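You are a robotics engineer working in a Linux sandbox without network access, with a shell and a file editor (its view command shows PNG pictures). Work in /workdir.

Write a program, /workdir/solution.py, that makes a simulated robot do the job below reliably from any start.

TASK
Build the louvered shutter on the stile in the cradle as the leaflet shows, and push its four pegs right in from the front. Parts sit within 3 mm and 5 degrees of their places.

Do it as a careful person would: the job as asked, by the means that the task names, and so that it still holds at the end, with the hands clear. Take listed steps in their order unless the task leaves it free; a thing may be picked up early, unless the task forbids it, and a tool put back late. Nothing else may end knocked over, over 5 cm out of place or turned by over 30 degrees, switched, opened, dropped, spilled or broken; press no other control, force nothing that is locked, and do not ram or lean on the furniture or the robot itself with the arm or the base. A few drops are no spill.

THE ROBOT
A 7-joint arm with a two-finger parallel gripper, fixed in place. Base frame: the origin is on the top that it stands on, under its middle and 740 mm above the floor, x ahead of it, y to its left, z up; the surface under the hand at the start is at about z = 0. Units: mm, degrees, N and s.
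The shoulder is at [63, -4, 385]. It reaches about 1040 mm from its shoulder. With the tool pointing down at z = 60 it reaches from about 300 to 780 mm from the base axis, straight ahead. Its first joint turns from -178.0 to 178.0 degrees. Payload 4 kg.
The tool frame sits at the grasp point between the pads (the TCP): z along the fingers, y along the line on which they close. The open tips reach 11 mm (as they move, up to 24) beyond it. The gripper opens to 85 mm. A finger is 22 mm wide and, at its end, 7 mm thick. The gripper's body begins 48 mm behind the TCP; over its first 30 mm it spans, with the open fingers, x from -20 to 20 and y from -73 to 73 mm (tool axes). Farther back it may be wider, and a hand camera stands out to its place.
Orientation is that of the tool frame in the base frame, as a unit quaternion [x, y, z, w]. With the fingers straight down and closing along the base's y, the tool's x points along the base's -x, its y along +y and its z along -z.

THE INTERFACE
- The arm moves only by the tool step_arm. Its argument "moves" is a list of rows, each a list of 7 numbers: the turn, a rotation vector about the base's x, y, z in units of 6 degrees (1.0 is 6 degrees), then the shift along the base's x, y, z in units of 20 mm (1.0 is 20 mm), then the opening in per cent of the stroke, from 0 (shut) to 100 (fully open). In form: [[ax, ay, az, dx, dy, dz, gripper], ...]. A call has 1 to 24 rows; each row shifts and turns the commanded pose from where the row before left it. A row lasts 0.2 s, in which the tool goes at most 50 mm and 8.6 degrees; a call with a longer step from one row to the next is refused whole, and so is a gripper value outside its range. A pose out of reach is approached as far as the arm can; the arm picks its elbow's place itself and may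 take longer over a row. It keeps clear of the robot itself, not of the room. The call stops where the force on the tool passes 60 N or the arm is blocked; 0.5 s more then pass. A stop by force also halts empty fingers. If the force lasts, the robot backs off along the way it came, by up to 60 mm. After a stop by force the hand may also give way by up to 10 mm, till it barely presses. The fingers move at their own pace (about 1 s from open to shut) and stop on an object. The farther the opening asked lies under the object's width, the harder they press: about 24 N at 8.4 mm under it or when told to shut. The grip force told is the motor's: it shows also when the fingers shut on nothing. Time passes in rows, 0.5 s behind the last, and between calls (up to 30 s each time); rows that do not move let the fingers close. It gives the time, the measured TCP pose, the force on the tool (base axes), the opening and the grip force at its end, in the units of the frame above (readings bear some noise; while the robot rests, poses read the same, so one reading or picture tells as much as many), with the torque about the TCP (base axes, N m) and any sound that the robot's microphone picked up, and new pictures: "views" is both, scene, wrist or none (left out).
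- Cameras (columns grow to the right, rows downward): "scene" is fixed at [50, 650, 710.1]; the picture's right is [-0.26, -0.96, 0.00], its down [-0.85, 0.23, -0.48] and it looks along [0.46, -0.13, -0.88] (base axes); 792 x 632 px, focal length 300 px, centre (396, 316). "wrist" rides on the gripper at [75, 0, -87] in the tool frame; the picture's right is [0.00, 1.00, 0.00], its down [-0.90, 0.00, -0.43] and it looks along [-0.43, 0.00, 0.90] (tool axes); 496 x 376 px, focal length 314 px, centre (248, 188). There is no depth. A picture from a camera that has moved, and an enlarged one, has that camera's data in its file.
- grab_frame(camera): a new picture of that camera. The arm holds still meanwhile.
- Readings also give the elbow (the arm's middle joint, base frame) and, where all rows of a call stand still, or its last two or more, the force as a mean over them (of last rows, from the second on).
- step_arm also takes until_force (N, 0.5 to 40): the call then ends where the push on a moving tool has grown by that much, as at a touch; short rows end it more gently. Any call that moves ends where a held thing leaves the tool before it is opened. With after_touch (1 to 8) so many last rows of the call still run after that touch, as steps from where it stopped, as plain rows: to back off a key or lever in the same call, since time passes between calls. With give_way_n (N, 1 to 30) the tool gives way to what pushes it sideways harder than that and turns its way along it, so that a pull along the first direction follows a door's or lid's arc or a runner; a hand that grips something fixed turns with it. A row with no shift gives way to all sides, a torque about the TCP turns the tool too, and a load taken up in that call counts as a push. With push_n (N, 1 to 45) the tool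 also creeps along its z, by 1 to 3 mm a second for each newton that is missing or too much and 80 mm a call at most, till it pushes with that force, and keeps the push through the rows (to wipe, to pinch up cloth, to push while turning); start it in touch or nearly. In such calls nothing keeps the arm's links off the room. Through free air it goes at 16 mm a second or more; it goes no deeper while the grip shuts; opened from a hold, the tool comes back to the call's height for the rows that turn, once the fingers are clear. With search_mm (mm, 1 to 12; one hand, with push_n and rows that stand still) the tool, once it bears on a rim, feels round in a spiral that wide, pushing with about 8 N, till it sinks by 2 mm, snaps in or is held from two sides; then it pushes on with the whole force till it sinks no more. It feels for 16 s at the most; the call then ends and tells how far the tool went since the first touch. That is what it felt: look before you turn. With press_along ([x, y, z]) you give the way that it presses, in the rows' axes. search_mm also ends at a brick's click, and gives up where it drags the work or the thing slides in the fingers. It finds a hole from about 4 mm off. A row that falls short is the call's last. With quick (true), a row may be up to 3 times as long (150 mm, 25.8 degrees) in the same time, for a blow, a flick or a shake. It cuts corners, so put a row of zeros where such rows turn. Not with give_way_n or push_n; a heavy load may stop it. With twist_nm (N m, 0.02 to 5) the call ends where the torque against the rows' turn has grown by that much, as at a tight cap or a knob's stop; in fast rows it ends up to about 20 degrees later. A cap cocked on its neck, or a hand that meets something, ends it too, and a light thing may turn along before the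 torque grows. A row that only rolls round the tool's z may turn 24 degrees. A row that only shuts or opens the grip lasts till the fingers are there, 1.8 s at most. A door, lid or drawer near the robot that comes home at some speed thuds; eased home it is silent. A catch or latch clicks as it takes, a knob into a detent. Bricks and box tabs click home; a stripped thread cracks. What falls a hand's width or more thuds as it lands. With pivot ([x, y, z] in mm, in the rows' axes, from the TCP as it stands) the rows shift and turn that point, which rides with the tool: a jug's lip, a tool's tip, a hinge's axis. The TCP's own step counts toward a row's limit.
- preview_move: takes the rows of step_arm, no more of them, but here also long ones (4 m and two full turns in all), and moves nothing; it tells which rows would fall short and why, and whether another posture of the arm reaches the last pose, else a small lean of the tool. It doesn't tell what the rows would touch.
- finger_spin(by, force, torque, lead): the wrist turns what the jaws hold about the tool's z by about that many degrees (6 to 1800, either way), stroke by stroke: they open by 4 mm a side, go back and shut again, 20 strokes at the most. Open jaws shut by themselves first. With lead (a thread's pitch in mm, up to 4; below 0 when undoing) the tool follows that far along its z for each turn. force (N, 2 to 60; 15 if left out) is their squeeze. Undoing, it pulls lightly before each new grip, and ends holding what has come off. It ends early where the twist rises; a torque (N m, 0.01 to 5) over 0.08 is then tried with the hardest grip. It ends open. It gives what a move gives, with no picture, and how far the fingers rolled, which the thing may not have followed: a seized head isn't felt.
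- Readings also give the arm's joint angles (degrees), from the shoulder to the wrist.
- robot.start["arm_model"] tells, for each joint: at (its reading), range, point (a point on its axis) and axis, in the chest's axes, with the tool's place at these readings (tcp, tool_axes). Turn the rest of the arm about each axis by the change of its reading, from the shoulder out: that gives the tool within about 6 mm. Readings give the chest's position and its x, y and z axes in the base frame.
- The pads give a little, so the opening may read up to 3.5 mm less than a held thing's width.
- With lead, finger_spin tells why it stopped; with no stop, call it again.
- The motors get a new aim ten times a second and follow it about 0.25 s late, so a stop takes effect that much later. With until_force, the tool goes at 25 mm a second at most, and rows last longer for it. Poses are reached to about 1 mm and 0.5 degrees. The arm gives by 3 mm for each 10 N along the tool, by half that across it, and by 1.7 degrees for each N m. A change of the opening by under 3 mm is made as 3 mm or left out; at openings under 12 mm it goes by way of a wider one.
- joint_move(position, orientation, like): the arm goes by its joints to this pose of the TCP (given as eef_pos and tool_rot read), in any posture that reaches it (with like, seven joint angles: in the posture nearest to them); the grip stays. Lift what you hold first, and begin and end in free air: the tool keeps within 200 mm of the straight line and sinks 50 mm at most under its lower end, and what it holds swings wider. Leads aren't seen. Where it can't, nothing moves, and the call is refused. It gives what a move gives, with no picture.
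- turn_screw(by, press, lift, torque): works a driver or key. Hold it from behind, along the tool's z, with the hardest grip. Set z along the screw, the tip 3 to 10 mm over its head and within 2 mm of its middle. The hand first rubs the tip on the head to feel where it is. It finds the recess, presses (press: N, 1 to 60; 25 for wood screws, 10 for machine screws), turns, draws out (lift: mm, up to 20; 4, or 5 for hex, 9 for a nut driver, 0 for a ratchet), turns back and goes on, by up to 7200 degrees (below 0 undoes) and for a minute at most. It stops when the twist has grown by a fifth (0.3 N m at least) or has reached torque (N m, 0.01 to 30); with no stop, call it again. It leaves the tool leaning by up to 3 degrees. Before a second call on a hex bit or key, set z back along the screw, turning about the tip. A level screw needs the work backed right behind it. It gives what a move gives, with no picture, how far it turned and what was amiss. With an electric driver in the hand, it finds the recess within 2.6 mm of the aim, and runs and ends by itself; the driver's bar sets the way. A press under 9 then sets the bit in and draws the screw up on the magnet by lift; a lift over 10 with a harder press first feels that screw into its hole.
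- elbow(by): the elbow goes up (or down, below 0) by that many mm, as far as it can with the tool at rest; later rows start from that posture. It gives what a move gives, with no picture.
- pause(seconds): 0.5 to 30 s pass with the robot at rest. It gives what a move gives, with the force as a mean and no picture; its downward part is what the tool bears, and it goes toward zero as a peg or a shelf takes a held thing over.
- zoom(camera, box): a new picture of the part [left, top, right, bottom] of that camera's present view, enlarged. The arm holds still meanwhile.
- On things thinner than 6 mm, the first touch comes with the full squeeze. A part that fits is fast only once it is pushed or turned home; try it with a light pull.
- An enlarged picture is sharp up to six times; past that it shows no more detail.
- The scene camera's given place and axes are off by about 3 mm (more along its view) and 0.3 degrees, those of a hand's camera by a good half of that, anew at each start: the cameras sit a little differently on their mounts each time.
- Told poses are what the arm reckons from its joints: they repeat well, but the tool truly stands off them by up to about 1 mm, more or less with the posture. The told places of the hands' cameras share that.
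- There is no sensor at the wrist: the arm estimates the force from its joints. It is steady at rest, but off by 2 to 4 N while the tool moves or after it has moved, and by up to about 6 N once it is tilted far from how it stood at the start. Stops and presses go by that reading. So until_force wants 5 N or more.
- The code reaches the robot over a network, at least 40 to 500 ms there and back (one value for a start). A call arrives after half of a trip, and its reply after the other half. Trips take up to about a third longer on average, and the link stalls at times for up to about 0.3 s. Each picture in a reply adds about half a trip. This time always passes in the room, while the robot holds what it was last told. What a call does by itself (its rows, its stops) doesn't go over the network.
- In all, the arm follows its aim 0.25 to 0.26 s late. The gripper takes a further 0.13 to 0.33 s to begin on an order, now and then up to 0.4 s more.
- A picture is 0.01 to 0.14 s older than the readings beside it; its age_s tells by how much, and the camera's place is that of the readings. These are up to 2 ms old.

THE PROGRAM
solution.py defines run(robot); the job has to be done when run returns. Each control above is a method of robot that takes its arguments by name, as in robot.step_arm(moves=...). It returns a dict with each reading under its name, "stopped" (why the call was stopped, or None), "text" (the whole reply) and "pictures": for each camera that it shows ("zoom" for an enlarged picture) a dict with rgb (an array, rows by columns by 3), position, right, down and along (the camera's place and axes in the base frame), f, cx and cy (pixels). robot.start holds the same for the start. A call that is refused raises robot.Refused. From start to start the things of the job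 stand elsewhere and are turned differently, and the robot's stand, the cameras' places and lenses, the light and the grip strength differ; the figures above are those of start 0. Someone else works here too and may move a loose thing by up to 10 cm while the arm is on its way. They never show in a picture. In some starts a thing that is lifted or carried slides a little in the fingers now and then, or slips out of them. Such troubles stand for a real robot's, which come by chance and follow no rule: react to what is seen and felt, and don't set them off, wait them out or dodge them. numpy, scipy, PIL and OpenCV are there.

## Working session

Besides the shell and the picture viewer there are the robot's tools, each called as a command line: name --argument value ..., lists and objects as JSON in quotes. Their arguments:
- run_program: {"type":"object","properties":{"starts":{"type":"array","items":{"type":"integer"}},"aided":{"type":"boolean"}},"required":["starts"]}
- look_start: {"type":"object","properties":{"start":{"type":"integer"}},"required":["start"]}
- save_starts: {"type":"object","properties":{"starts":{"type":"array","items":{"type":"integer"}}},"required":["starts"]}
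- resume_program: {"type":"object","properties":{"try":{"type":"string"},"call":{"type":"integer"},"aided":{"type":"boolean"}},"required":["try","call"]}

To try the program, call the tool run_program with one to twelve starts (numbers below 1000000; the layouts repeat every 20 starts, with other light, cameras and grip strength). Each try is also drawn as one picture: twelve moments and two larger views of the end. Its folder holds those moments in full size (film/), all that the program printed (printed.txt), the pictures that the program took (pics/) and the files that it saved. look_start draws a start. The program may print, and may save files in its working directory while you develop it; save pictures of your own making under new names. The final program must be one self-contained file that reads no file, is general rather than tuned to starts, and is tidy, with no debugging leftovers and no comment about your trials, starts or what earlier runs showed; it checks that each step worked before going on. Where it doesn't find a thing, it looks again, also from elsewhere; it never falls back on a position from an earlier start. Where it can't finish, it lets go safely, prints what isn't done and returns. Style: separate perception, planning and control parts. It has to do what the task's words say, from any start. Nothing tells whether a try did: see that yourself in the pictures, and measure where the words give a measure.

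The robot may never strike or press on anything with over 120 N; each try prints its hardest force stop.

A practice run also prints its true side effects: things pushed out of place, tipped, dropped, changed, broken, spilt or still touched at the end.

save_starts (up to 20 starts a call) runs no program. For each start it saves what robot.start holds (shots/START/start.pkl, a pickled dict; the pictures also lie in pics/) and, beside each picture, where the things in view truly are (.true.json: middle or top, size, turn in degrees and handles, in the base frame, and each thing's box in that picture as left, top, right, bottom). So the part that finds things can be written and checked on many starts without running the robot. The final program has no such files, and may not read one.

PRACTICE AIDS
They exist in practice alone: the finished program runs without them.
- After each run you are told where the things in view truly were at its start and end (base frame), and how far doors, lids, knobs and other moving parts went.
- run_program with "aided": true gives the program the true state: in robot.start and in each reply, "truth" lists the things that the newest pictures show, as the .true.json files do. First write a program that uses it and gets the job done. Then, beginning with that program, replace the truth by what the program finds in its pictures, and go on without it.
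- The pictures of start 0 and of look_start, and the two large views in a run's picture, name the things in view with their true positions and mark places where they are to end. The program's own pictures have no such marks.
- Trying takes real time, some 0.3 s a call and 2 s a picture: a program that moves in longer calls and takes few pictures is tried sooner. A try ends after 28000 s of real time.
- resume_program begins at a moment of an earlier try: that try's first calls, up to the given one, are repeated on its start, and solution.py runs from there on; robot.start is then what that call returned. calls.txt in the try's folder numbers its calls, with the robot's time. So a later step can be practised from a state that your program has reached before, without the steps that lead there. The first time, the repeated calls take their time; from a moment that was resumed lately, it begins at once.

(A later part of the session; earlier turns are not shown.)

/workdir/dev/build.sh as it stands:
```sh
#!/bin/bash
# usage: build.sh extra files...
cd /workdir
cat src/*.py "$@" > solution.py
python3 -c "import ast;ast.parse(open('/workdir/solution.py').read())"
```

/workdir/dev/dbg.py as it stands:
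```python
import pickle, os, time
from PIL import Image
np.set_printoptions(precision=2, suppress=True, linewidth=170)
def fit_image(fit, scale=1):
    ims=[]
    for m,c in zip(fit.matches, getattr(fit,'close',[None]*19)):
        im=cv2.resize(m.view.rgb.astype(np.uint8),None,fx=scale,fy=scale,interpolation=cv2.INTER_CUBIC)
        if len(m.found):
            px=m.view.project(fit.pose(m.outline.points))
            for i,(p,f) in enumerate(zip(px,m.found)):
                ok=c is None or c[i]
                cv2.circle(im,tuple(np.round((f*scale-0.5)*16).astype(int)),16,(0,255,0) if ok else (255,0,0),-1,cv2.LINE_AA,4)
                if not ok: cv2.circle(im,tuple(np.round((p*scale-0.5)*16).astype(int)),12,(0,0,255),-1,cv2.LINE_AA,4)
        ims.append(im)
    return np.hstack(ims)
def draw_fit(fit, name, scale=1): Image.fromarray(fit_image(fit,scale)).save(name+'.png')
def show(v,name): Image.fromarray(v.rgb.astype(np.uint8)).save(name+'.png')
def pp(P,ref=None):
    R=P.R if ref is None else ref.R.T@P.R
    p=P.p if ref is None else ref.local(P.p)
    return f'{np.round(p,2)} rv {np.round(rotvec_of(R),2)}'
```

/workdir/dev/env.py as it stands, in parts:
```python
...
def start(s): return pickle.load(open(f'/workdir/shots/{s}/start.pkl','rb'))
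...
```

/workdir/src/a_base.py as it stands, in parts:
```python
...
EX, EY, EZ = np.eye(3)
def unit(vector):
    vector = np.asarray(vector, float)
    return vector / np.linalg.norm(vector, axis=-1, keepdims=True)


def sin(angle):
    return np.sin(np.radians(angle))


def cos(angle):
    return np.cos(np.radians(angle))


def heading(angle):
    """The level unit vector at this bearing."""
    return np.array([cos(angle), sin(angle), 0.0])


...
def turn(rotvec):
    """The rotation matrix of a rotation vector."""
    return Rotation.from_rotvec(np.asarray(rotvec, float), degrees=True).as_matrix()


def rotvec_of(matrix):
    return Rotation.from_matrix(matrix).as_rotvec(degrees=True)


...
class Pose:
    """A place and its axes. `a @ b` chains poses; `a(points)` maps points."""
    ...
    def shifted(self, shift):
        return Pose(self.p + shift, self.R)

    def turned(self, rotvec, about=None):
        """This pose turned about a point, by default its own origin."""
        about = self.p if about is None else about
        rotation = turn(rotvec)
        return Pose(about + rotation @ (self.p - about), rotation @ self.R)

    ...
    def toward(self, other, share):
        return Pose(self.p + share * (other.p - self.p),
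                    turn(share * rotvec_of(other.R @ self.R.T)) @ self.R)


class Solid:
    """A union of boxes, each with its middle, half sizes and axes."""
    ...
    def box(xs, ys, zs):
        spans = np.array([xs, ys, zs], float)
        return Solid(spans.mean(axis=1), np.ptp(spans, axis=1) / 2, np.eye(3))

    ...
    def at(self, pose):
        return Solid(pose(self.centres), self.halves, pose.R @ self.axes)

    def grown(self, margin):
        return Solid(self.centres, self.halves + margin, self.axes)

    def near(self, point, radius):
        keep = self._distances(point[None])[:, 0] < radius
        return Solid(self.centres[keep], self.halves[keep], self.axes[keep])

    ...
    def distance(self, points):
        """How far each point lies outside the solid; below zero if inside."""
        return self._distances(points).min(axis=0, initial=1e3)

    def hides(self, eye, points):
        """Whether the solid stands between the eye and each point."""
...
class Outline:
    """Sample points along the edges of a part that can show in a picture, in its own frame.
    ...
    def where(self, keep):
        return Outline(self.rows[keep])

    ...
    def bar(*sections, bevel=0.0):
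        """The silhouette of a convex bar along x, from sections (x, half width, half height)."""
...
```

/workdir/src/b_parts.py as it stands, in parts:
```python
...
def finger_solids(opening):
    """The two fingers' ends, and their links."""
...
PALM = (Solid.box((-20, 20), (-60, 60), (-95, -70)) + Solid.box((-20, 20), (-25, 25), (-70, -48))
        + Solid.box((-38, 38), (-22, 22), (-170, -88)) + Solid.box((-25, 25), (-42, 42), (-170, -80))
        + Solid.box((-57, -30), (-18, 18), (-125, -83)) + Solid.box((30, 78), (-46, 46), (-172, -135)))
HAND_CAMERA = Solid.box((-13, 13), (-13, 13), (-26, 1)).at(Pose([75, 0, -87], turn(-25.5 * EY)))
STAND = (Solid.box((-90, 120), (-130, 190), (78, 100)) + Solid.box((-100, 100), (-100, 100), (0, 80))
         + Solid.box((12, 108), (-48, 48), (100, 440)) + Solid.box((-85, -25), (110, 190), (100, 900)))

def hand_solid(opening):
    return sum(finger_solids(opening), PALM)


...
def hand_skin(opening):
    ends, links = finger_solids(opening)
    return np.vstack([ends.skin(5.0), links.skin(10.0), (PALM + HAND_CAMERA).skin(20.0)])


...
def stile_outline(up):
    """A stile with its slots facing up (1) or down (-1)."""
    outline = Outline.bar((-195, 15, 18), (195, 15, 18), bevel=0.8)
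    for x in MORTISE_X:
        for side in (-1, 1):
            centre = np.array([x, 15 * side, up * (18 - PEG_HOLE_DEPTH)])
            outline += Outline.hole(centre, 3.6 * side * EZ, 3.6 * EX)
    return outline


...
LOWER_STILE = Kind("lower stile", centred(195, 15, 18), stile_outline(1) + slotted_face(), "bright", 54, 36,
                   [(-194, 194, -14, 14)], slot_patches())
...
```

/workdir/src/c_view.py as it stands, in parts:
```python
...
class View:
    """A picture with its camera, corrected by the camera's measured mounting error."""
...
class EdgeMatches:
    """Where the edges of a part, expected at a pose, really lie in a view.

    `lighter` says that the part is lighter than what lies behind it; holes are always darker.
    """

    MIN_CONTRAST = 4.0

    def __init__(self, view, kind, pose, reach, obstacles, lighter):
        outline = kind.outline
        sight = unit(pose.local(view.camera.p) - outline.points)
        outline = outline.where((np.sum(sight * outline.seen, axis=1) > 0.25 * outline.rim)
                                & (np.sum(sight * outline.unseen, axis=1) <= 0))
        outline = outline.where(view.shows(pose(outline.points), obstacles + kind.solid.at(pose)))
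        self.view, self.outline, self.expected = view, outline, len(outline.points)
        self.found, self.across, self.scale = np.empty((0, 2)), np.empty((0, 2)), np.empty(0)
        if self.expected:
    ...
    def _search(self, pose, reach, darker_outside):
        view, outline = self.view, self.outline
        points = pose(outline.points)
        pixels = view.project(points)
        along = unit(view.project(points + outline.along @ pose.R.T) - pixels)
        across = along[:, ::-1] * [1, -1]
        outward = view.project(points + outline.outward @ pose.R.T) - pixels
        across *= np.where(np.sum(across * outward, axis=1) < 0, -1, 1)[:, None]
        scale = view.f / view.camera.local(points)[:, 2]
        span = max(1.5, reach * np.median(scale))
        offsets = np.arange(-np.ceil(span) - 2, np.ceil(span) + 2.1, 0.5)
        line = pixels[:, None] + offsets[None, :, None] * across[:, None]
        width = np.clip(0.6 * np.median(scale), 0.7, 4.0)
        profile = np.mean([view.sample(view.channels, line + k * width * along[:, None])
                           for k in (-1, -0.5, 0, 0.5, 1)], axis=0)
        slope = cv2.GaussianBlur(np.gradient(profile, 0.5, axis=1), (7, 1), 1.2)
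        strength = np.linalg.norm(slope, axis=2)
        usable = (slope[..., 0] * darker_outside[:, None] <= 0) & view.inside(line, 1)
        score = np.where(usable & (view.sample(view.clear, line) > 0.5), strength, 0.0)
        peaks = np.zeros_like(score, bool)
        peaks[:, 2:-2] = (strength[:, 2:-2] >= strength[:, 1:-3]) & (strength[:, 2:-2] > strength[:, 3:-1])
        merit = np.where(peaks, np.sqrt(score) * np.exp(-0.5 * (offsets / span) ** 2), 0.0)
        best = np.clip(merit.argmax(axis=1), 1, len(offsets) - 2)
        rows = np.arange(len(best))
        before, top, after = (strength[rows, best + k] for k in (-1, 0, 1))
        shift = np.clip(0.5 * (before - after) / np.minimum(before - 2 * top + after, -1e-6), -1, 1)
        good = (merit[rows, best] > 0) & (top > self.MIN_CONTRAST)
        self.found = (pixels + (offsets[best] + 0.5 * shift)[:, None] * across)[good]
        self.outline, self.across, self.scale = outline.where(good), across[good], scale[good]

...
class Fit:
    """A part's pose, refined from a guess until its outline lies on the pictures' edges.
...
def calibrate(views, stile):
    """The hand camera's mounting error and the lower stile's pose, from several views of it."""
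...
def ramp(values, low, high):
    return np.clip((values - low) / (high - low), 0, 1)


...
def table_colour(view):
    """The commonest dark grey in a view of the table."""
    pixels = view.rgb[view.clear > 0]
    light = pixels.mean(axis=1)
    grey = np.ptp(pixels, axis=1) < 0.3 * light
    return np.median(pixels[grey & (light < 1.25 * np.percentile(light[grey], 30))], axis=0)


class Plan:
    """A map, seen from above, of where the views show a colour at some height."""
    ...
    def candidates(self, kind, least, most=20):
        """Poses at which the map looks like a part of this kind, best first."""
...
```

```bash
cd /workdir; python3 - <<'EOF'
s=open('src/c_view.py').read()
s=s.replace('''        self.found = (pixels + (offsets[best] + 0.5 * shift)[:, None] * across)[good]
''','''        inner, outer = (profile[rows, np.clip(best + k, 0, len(offsets) - 1), 0] + 1 for k in (-4, 4))
        bleed = self.BLEED * np.tanh(np.log(inner / outer))
        self.found = (pixels + (offsets[best] + 0.5 * shift - bleed)[:, None] * across)[good]
''').replace('''    MIN_CONTRAST = 4.0
''','''    MIN_CONTRAST = 4.0
    BLEED = 0.36  # Pixels by which the lighter side of a strong edge spreads into the darker.
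''')
open('src/c_view.py','w').write(s)
s=open('src/b_parts.py').read()
s=s.replace('''    outline = Outline.bar((-195, 15, 18), (195, 15, 18), bevel=0.8)
''','''    outline = Outline.bar((-195, 15, 18), (195, 15, 18), bevel=0.8)
    if up > 0:
        outline = outline.where(outline.points[:, 2] > 5)
''')
s=s.replace('''HAND_CAMERA = Solid.box((-13, 13), (-13, 13), (-26, 1)).at(Pose([75, 0, -87], turn(-25.5 * EY)))
''','''CAMERA_PLACE = np.array([75.0, 0.0, -87.0])
HAND_CAMERA = Solid.box((-13, 13), (-13, 13), (-26, 1)).at(Pose(CAMERA_PLACE, turn(-25.5 * EY)))
''')
s=s.replace("def hand_solid(opening):\n    return sum(finger_solids(opening), PALM)\n","def hand_solid(opening):\n    return sum(finger_solids(opening), Solid())\n")
open('src/b_parts.py','w').write(s)
EOF
cat > src/k_kin.py <<'EOF'
# =============================================================================
# Planning
# =============================================================================


class Setback(Exception):
    """A step did not work or cannot be planned."""


class Kinematics:
    """The arm as a ball shoulder, an elbow and a ball wrist."""

    SWIVELS = np.arange(-75.0, 76.0, 7.5)
    LIMIT_MARGIN = np.array([5.0, 5.0, 10.0, 3.0, 10.0, 4.0, 8.0])

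    def __init__(self, start):
        model = start["arm_model"]
        points = np.array(model["point"]) + start["chest position"]
        tcp = np.array(model["tcp"]) + start["chest position"]
        self.shoulder = np.array([points[0, 0], points[0, 1], points[1, 2]])
        self.upper_arm = np.linalg.norm(points[3] - points[1])
        self.forearm = np.linalg.norm(points[5] - points[3])
        self.hand = np.linalg.norm(tcp - points[5])
        self.limits = np.array(model["range"])

    def outward(self, point):
        """The level direction from the shoulder to a point."""
        return unit((point - self.shoulder) * [1, 1, 0])

    def forward(self, joints):
        """Elbows, wrists, TCPs and tool axes for rows of joint angles."""
        q = np.atleast_2d(joints) * [1, 1, -1, 1, -1, 1, -1]
        upper = Rotation.from_euler("ZYZ", q[:, :3], degrees=True)
        fore = upper * Rotation.from_euler("Y", q[:, 3:4], degrees=True)
        tool = fore * Rotation.from_euler("ZYZ", q[:, 4:] + [0, 0, 180], degrees=True)
        elbow = self.shoulder + self.upper_arm * upper.apply(EZ)
        wrist = elbow + self.forearm * fore.apply(EZ)
        return elbow, wrist, wrist + self.hand * tool.apply(EZ), tool.as_matrix()

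    def solutions(self, pose):
        """Joint angles that reach the pose, limits aside: for each swivel of the elbow, two wrists."""
        reach = pose.p - self.hand * pose.z - self.shoulder
        span = np.linalg.norm(reach)
        bend = (span ** 2 - self.upper_arm ** 2 - self.forearm ** 2) / (2 * self.upper_arm * self.forearm)
        if not -1 < bend < 1 or np.hypot(*reach[:2]) < 100:
            return np.empty((0, 7))
        line = reach / span
        rise = unit(EZ - line * line[2])
        out = np.outer(cos(self.SWIVELS), rise) + np.outer(sin(self.SWIVELS), np.cross(line, rise))
        along = (self.upper_arm ** 2 - self.forearm ** 2 + span ** 2) / (2 * span)
        elbow = along * line + np.sqrt(self.upper_arm ** 2 - along ** 2) * out
        upper, fore = unit(elbow), unit(reach - elbow)
        hinge = unit(np.cross(upper, fore))
        shoulder_axes = np.stack([np.cross(hinge, upper), hinge, upper], axis=2)
        fore_axes = np.stack([np.cross(hinge, fore), hinge, fore], axis=2)
        wrist_axes = fore_axes.transpose(0, 2, 1) @ pose.R @ np.diag([-1.0, -1.0, 1.0])
        shoulder = min(self._ball_angles(shoulder_axes), key=lambda q: np.abs(q[:, 2]).min())
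        elbow_angle = np.full((len(upper), 1), np.degrees(np.arccos(bend)))
        joints = np.vstack([np.hstack([shoulder, elbow_angle, wrist]) for wrist in self._ball_angles(wrist_axes)])
        return (joints * [1, 1, -1, 1, -1, 1, -1] + 180) % 360 - 180

    def posture(self, pose, near=None):
        """The easiest joint angles that reach the pose well inside the limits, and their cost.

        With `near`, the way from those angles counts as well. Out of reach gives (None, inf).
        """
        joints = self.solutions(pose)
        if not len(joints) or joints[0, 3] < 14:
            return None, np.inf
        room = np.minimum(joints - self.limits[:, 0], self.limits[:, 1] - joints) - self.LIMIT_MARGIN
        cost = (np.abs(np.tile(self.SWIVELS, 2)) / 25 + np.abs(joints[:, 4]) / 150 + np.abs(joints[:, 6]) / 360
                + 1.5 * ramp(joints[:, 5], 25, 0) + ramp(joints[:, 3], 40, 14) ** 2
                + (ramp(room, 12, 0) ** 2).sum(axis=1))
        if near is not None:
            cost += np.abs(joints - near)[:, 3:].sum(axis=1) / 400
        cost[room.min(axis=1) < 0] = np.inf
        best = cost.argmin()
        return (joints[best] if np.isfinite(cost[best]) else None), cost[best]

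    def nearest(self, pose, near):
        """The joint angles that the arm would come to by a short move from those given."""
        joints = self.solutions(pose)
        if not len(joints):
            return None
        joints = near + (joints - near + 180) % 360 - 180
        gap = np.abs(joints - near) @ [0.2, 1, 0.2, 1, 1, 1, 1] + np.abs(np.tile(self.SWIVELS, 2))
        return joints[gap.argmin()]

    @staticmethod
    def _ball_angles(axes):
        """Both sets of z-y-z angles for each of these rotation matrices."""
        first = np.arctan2(axes[:, 1, 2], axes[:, 0, 2])
        second = np.arccos(np.clip(axes[:, 2, 2], -1, 1))
        third = np.arctan2(axes[:, 2, 1], -axes[:, 2, 0])
        angles = np.degrees(np.column_stack([first, second, third]))
        flipped = (angles * [1, -1, 1] + [360, 180, 360]) % 360 - 180
        return angles, flipped


def straight(start, end, step=40.0, spin=7.5):
    """Poses along a straight line, at most `step` mm and `spin` degrees apart."""
    count = max(np.linalg.norm(end.p - start.p) / step, np.linalg.norm(rotvec_of(end.R @ start.R.T)) / spin)
    count = max(1, int(np.ceil(count)))
    return [start.toward(end, (i + 1) / count) for i in range(count)]


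def leaning(out, lean):
    """Tool axes that point `lean` degrees from straight down toward `out`, the camera on that side."""
    z_axis, x_axis = sin(lean) * out - cos(lean) * EZ, cos(lean) * out + sin(lean) * EZ
    return np.column_stack([x_axis, np.cross(z_axis, x_axis), z_axis])


class World:
    """What is known to stand where: fixtures by name, loose parts, and parts that are built in."""

    def __init__(self):
        self.fixtures = {"table": Solid.box((-2000, 2000), (-2000, 2000), (-500, 0))}
        self.loose, self.built = [], []

    def solid(self, *without):
        parts = [part.solid for part in self.loose + self.built if part not in without]
        return sum(parts + list(self.fixtures.values()), Solid())

    def all_of(self, kind):
        return [part for part in self.loose if part.kind is kind]


class Planner:
    """Checks poses against the world, and finds routes and viewpoints."""

    TRAVEL_MARGIN = 22.0
    LINK_RADIUS = 50.0

    def __init__(self, kinematics, world):
        self.kinematics, self.world = kinematics, world

    def hand_clearance(self, pose, opening, obstacles, held=None):
        """The least distance of the hand, and of a part held in it, from the obstacles."""
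        points = hand_skin(round(opening))
        if held is not None:
            points = np.vstack([points, held.pose(held.kind.skin)])
        return (obstacles + STAND).near(pose.p, 260).distance(pose(points)).min()

    def link_clearance(self, joints, obstacles):
        elbow, wrist, tcp, _ = (values[0] for values in self.kinematics.forward(joints))
        links = (self.kinematics.shoulder, elbow), (elbow, wrist), (wrist, (wrist + tcp) / 2)
        points = np.vstack([np.linspace(start, end, 9) for start, end in links])
        return obstacles.distance(points).min() - self.LINK_RADIUS

    def cost(self, pose, opening, obstacles, margin, near=None, held=None):
        """How awkward the pose is for the arm; infinite if out of reach or too near something."""
        joints, cost = self.kinematics.posture(pose, near)
        if joints is None or self.link_clearance(joints, obstacles) < 15:
            return np.inf
        return cost if self.hand_clearance(pose, opening, obstacles, held) >= margin else np.inf

    def sweep(self, first, last, step=44.0, spin=8.0):
        """Tool poses and joint angles along an even turn of all joints, a row apart."""
        shares = np.linspace(0, 1, 121)
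        _, _, places, axes = self.kinematics.forward(first + shares[:, None] * (last - first))
        turns = np.degrees(Rotation.from_matrix(axes[1:] @ axes[:-1].transpose(0, 2, 1)).magnitude())
        rows = np.cumsum(np.maximum(np.linalg.norm(np.diff(places, axis=0), axis=1) / step, turns / spin))
        marks = np.linspace(0, rows[-1], int(np.ceil(rows[-1])) + 1)[1:] if rows[-1] > 0 else rows[-1:]
        joints = first + np.interp(marks, rows, shares[1:])[:, None] * (last - first)
        _, _, places, axes = self.kinematics.forward(joints)
        return [(Pose(*place), q) for *place, q in zip(places, axes, joints)]

    def _raised(self, pose, joints, height):
        """The pose lifted to a height, and drawn in or out as far as the arm needs, with its joints."""
        if height <= pose.p[2]:
            return pose, joints
        for shift in (0, -40, 40, -80, 80, -130):
            raised = pose.shifted((height - pose.p[2]) * EZ + shift * self.kinematics.outward(pose.p))
            if self.kinematics.posture(raised)[0] is not None:
                return raised, self.kinematics.nearest(raised, joints)
        return None, None

    def route(self, start, joints, goal, opening, held=None):
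        """Poses from the start to the goal that keep clear of everything, and the joints at the goal."""
        last = self.kinematics.posture(goal, joints)[0]
        first = self.kinematics.nearest(start, joints)
        if last is None:
            raise Setback("a pose is out of reach")
        first = joints if first is None else first
        obstacles = self.world.solid()
        ends = [(pose.p, self.hand_clearance(pose, opening, obstacles, held)) for pose in (start, goal)]
        for height in (0, *(min(start.p[2], goal.p[2]) + np.array([40, 90, 140, 200, 260, 330, 400, 480]))):
            (up, up_joints), (over, over_joints) = self._raised(start, first, height), self._raised(goal, last, height)
            if up is None or over is None:
                continue
            steps = [(pose, up_joints) for pose in straight(start, up) if up is not start]
            steps += self.sweep(up_joints, over_joints)[:-1] + [(over, over_joints)]
            steps += [(pose, over_joints) for pose in straight(over, goal) if over is not goal]
            if all(self._passes(pose, q, opening, obstacles, held, ends) for pose, q in steps):
                return [pose for pose, _ in steps], last
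        raise Setback("no clear route")

    def _passes(self, pose, joints, opening, obstacles, held, ends):
        needed = min(self.TRAVEL_MARGIN, *(room - 2 + 0.15 * np.linalg.norm(pose.p - end) for end, room in ends))
        return (self.hand_clearance(pose, opening, obstacles, held) >= needed
                and self.link_clearance(joints, obstacles) >= min(needed, 10))

    def viewpoints(self, points, distance, joints, opening, yaws=(0, 30, -30, 60, -60, 90, -90)):
        """Poses from which the hand camera sees these points from about that far, best first."""
        target, obstacles = points.mean(axis=0), self.world.solid(*self.world.loose)
        sight = np.array([-sin(20), 0, cos(20)])
        choices = []
        for yaw, lean in itertools.product(yaws, (20, 5, -10, 35, 50)):
            axes = leaning(turn(yaw * EZ) @ self.kinematics.outward(target), lean)
            pose = Pose(target - axes @ (CAMERA_PLACE + distance * sight), axes)
            hidden = (obstacles.grown(-1) + STAND).hides(pose(CAMERA_PLACE), points).mean()
            cost = self.cost(pose, opening, self.world.solid(), 20, joints)
            choices.append((cost + abs(lean - 20) / 25 + 4 * hidden, pose))
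        return [pose for cost, pose in sorted(choices, key=lambda choice: choice[0]) if np.isfinite(cost)]


EOF
cat > src/m_arm.py <<'EOF'
# =============================================================================
# Control
# =============================================================================


class Arm:
    """The robot, with a record of the pose and the opening last asked of it and of what it holds."""

    STROKE = 85.0

    def __init__(self, robot, planner):
        self.robot, self.planner = robot, planner
        self.reading = robot.start
        self.aim = self.pose
        self.opening = self.STROKE
        self.mount = Pose()
        self.held = None

    @property
    def pose(self):
        return Pose(self.reading["eef_pos"], Rotation.from_quat(self.reading["tool_rot"]).as_matrix())

    @property
    def joints(self):
        return np.array(self.reading["joint angles"], float)

    @property
    def force(self):
        return np.array(self.reading["ft_force"], float)

    @property
    def width(self):
        return self.reading["width"]

    def _row(self, start, end):
        row = [*rotvec_of(end.R @ start.R.T) / 6, *(end.p - start.p) / 20, 100 * self.opening / self.STROKE]
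        return [float(value) for value in row]

    def follow(self, poses, **options):
        """One row to each pose in turn. False if the robot stopped on the way."""
        for first in range(0, len(poses), 24):
            batch = [self.aim, *poses[first:first + 24]]
            self.reading = self.robot.step_arm(moves=[self._row(*pair) for pair in zip(batch, batch[1:])], **options)
            if self.reading["stopped"]:
                self.aim = self.pose
                return False
            self.aim = batch[-1]
        return True

    def move(self, *poses, step=30.0, **options):
        """Along straight lines through the poses. False if the robot stopped on the way."""
        stops = [self.aim, *poses]
        return self.follow([pose for pair in zip(stops, stops[1:]) for pose in straight(*pair, step)], **options)

    def is_at(self, pose):
        return (np.linalg.norm(self.pose.p - pose.p) < 4
                and np.linalg.norm(rotvec_of(self.pose.R @ pose.R.T)) < 2)

    def travel(self, goal, opening=None):
        """To the goal by a clear route, the fingers going to the opening meanwhile."""
        gap = self.width if opening is None else max(self.width, opening)
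        poses, joints = self.planner.route(self.aim, self.joints, goal, gap, self.held)
        self.opening = self.opening if opening is None else opening
        stops = [self.aim, *poses]
        self.follow([pose for pair in zip(stops, stops[1:]) for pose in straight(*pair, 49, 8.5)])
        if not self.is_at(goal):
            raise Setback("the arm fell short of its goal")

    def set_opening(self, opening):
        self.opening = opening
        self.follow([self.aim])
        return self.width

    def view(self, box=None):
        """A picture from the hand camera, or of a part (left, top, right, bottom) of it, enlarged."""
        if box is None:
            picture = self.robot.grab_frame(camera="wrist")["pictures"]["wrist"]
        else:
            picture = self.robot.zoom(camera="wrist", box=[int(round(v)) for v in box])["pictures"]["zoom"]
        return View(picture, self.mount, hand_solid(self.width).at(self.pose))


EOF
cat > dev/exp3.py <<'EOF'
def run(robot):
    world=World(); kin=Kinematics(robot.start); pl=Planner(kin,world); arm=Arm(robot,pl)
    world.fixtures['unknown']=Solid.box((-2000,2000),(-2000,2000),(0,300))
    log={}
    def look(p,d,**k):
        P=pl.viewpoints(np.array([p]),d,arm.joints,85,**k)
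        if not P: print('no viewpoint',p,k); return
        arm.travel(P[0]); r=robot.grab_frame(camera='wrist')
        for t in r['truth']:
            if 'slat' not in t['name']: log[(t['name'],tuple(t['centre']))]=t
        return View(r['pictures']['wrist'],Pose(),hand_solid(85).at(arm.pose))
    v=look(kin.shoulder*[1,1,0]+heading(30)*350,560)
    C=Plan([v],'bright',table_colour(v),54,kin.shoulder+heading(30)*350,400,3.0).candidates(LOWER_STILE,0.1,4)
    st=max((Fit([v],LOWER_STILE,c,(5,5,0,0,0,1.5),lighter=True) for c,_ in C),key=lambda f:f.support).pose
    if st.y@kin.outward(st.p)>0: st=st.turned(EZ*180)
    V=[v]
    for u,y in ((-380,-90),(400,-30),(200,150),(0,-100)):
        V.append(look(st([u,y,-36]),560))
    del world.fixtures['unknown']
    world.fixtures['back']=Solid.box((-100,700),(90,500),(-36,300)).at(st)
    for yaw in (0,-80,80):
        V.append(look(st([0,0,18]),300,yaws=(yaw,yaw-15,yaw+15)))
    m,st=calibrate([v for v in V if v],st)
    pickle.dump((m.p,m.R,st.p,st.R,list(log.values())),open('log.pkl','wb'))
    print(pp(st),pp(m))
EOF
dev/build.sh dev/dbg.py dev/exp3.py
```

```text
(no output)
```

run_program --starts '[7,8]' --aided true

```text
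start 7: the program ran to its end; ended at 34 s after 16 calls; force stops 0; side effects: none; picture: runs/013_start7/film.png
truly, at the start (base frame, mm): upper shutter stile middle [141.0, -212.0, 18.0], turned 159.0 degrees; tenoned shutter rail middle [272.0, 545.0, 15.0], turned 84.0 degrees; tenoned shutter rail middle [301.0, 649.0, 15.0], turned 85.0 degrees; louver slat middle [308.0, -90.0, 15.0], turned 93.0 degrees; louver slat middle [335.0, -30.0, 15.0], turned 84.0 degrees; louver slat middle [318.0, 30.0, 15.0], turned 90.0 degrees; louver slat middle [311.0, 100.0, 15.0], turned 90.0 degrees; louver slat middle [327.0, 153.0, 15.0], turned 88.0 degrees; louver slat middle [335.0, 219.0, 15.0], turned 90.0 degrees; louver slat middle [316.0, 269.0, 15.0], turned 91.0 degrees; louver slat middle [304.0, 322.0, 15.0], turned 86.0 degrees; louver slat middle [307.0, 387.0, 15.0], turned 94.0 degrees; louver slat middle [320.0, 462.0, 15.0], turned 83.0 degrees; square walnut peg middle [153.0, 473.0, 8.0], turned 103.0 degrees; square walnut peg middle [141.0, 539.0, 8.0], turned 87.0 degrees; square walnut peg middle [144.0, 607.0, 8.0], turned -40.0 degrees
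truly, at the end (base frame, mm): upper shutter stile middle [141.0, -212.0, 18.0], turned 159.0 degrees; tenoned shutter rail middle [272.0, 545.0, 15.0], turned 84.0 degrees; louver slat middle [308.0, -90.0, 15.0], turned 93.0 degrees; louver slat middle [335.0, -30.0, 15.0], turned 84.0 degrees; louver slat middle [318.0, 30.0, 15.0], turned 90.0 degrees; louver slat middle [311.0, 100.0, 15.0], turned 90.0 degrees; louver slat middle [327.0, 153.0, 15.0], turned 88.0 degrees; louver slat middle [335.0, 219.0, 15.0], turned 90.0 degrees; louver slat middle [316.0, 269.0, 15.0], turned 91.0 degrees; louver slat middle [304.0, 322.0, 15.0], turned 86.0 degrees; louver slat middle [307.0, 387.0, 15.0], turned 94.0 degrees; louver slat middle [320.0, 462.0, 15.0], turned 83.0 degrees; square walnut peg middle [153.0, 473.0, 8.0], turned 103.0 degrees; square walnut peg middle [141.0, 539.0, 8.0], turned 87.0 degrees; lower shutter stile middle [165.0, 210.0, 36.0], turned 90.0 degrees; leaflet middle [-8.0, 543.0, 133.0], turned 92.0 degrees
[164.43 209.76  36.01] rv [-0.    0.   90.03] [ 2.96  1.37 -1.34] rv [ 0.13 -0.02  0.1 ]

start 8: the program ran to its end; ended at 36 s after 17 calls; force stops 0; side effects: none; picture: runs/013_start8/film.png
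truly, at the start (base frame, mm): upper shutter stile middle [112.0, -325.0, 18.0], turned 135.0 degrees; tenoned shutter rail middle [742.0, 104.0, 15.0], turned 58.0 degrees; tenoned shutter rail middle [826.0, 209.0, 15.0], turned 43.0 degrees; louver slat middle [257.0, -315.0, 13.0], turned 53.0 degrees; louver slat middle [334.0, -294.0, 15.0], turned 46.0 degrees; louver slat middle [403.0, -290.0, 15.0], turned 44.0 degrees; louver slat middle [440.0, -233.0, 15.0], turned 43.0 degrees; louver slat middle [464.0, -176.0, 15.0], turned 40.0 degrees; louver slat middle [525.0, -152.0, 15.0], turned 48.0 degrees; louver slat middle [561.0, -107.0, 15.0], turned 45.0 degrees; louver slat middle [581.0, -51.0, 15.0], turned 43.0 degrees; louver slat middle [639.0, -20.0, 15.0], turned 44.0 degrees; louver slat middle [674.0, 37.0, 15.0], turned 33.0 degrees; square walnut peg middle [595.0, 163.0, 8.0], turned -46.0 degrees; square walnut peg middle [629.0, 207.0, 8.0], turned 41.0 degrees; square walnut peg middle [683.0, 280.0, 8.0], turned 49.0 degrees
truly, at the end (base frame, mm): upper shutter stile middle [112.0, -325.0, 18.0], turned 135.0 degrees; tenoned shutter rail middle [742.0, 104.0, 15.0], turned 58.0 degrees; tenoned shutter rail middle [826.0, 209.0, 15.0], turned 43.0 degrees; louver slat middle [257.0, -315.0, 13.0], turned 53.0 degrees; louver slat middle [334.0, -294.0, 15.0], turned 46.0 degrees; louver slat middle [403.0, -290.0, 15.0], turned 44.0 degrees; louver slat middle [440.0, -233.0, 15.0], turned 43.0 degrees; louver slat middle [464.0, -176.0, 15.0], turned 40.0 degrees; louver slat middle [525.0, -152.0, 15.0], turned 48.0 degrees; louver slat middle [561.0, -107.0, 15.0], turned 45.0 degrees; louver slat middle [581.0, -51.0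, 15.0], turned 43.0 degrees; louver slat middle [639.0, -20.0, 15.0], turned 44.0 degrees; louver slat middle [674.0, 37.0, 15.0], turned 33.0 degrees; lower shutter stile middle [406.0, -39.0, 36.0], turned 45.0 degrees; leaflet middle [459.0, 342.0, 133.0], turned 28.0 degrees
[405.05 -38.31  35.81] rv [ 0.   -0.   45.05] [ 0.63  0.28 -1.3 ] rv [ 0.07  0.01 -0.06]
```

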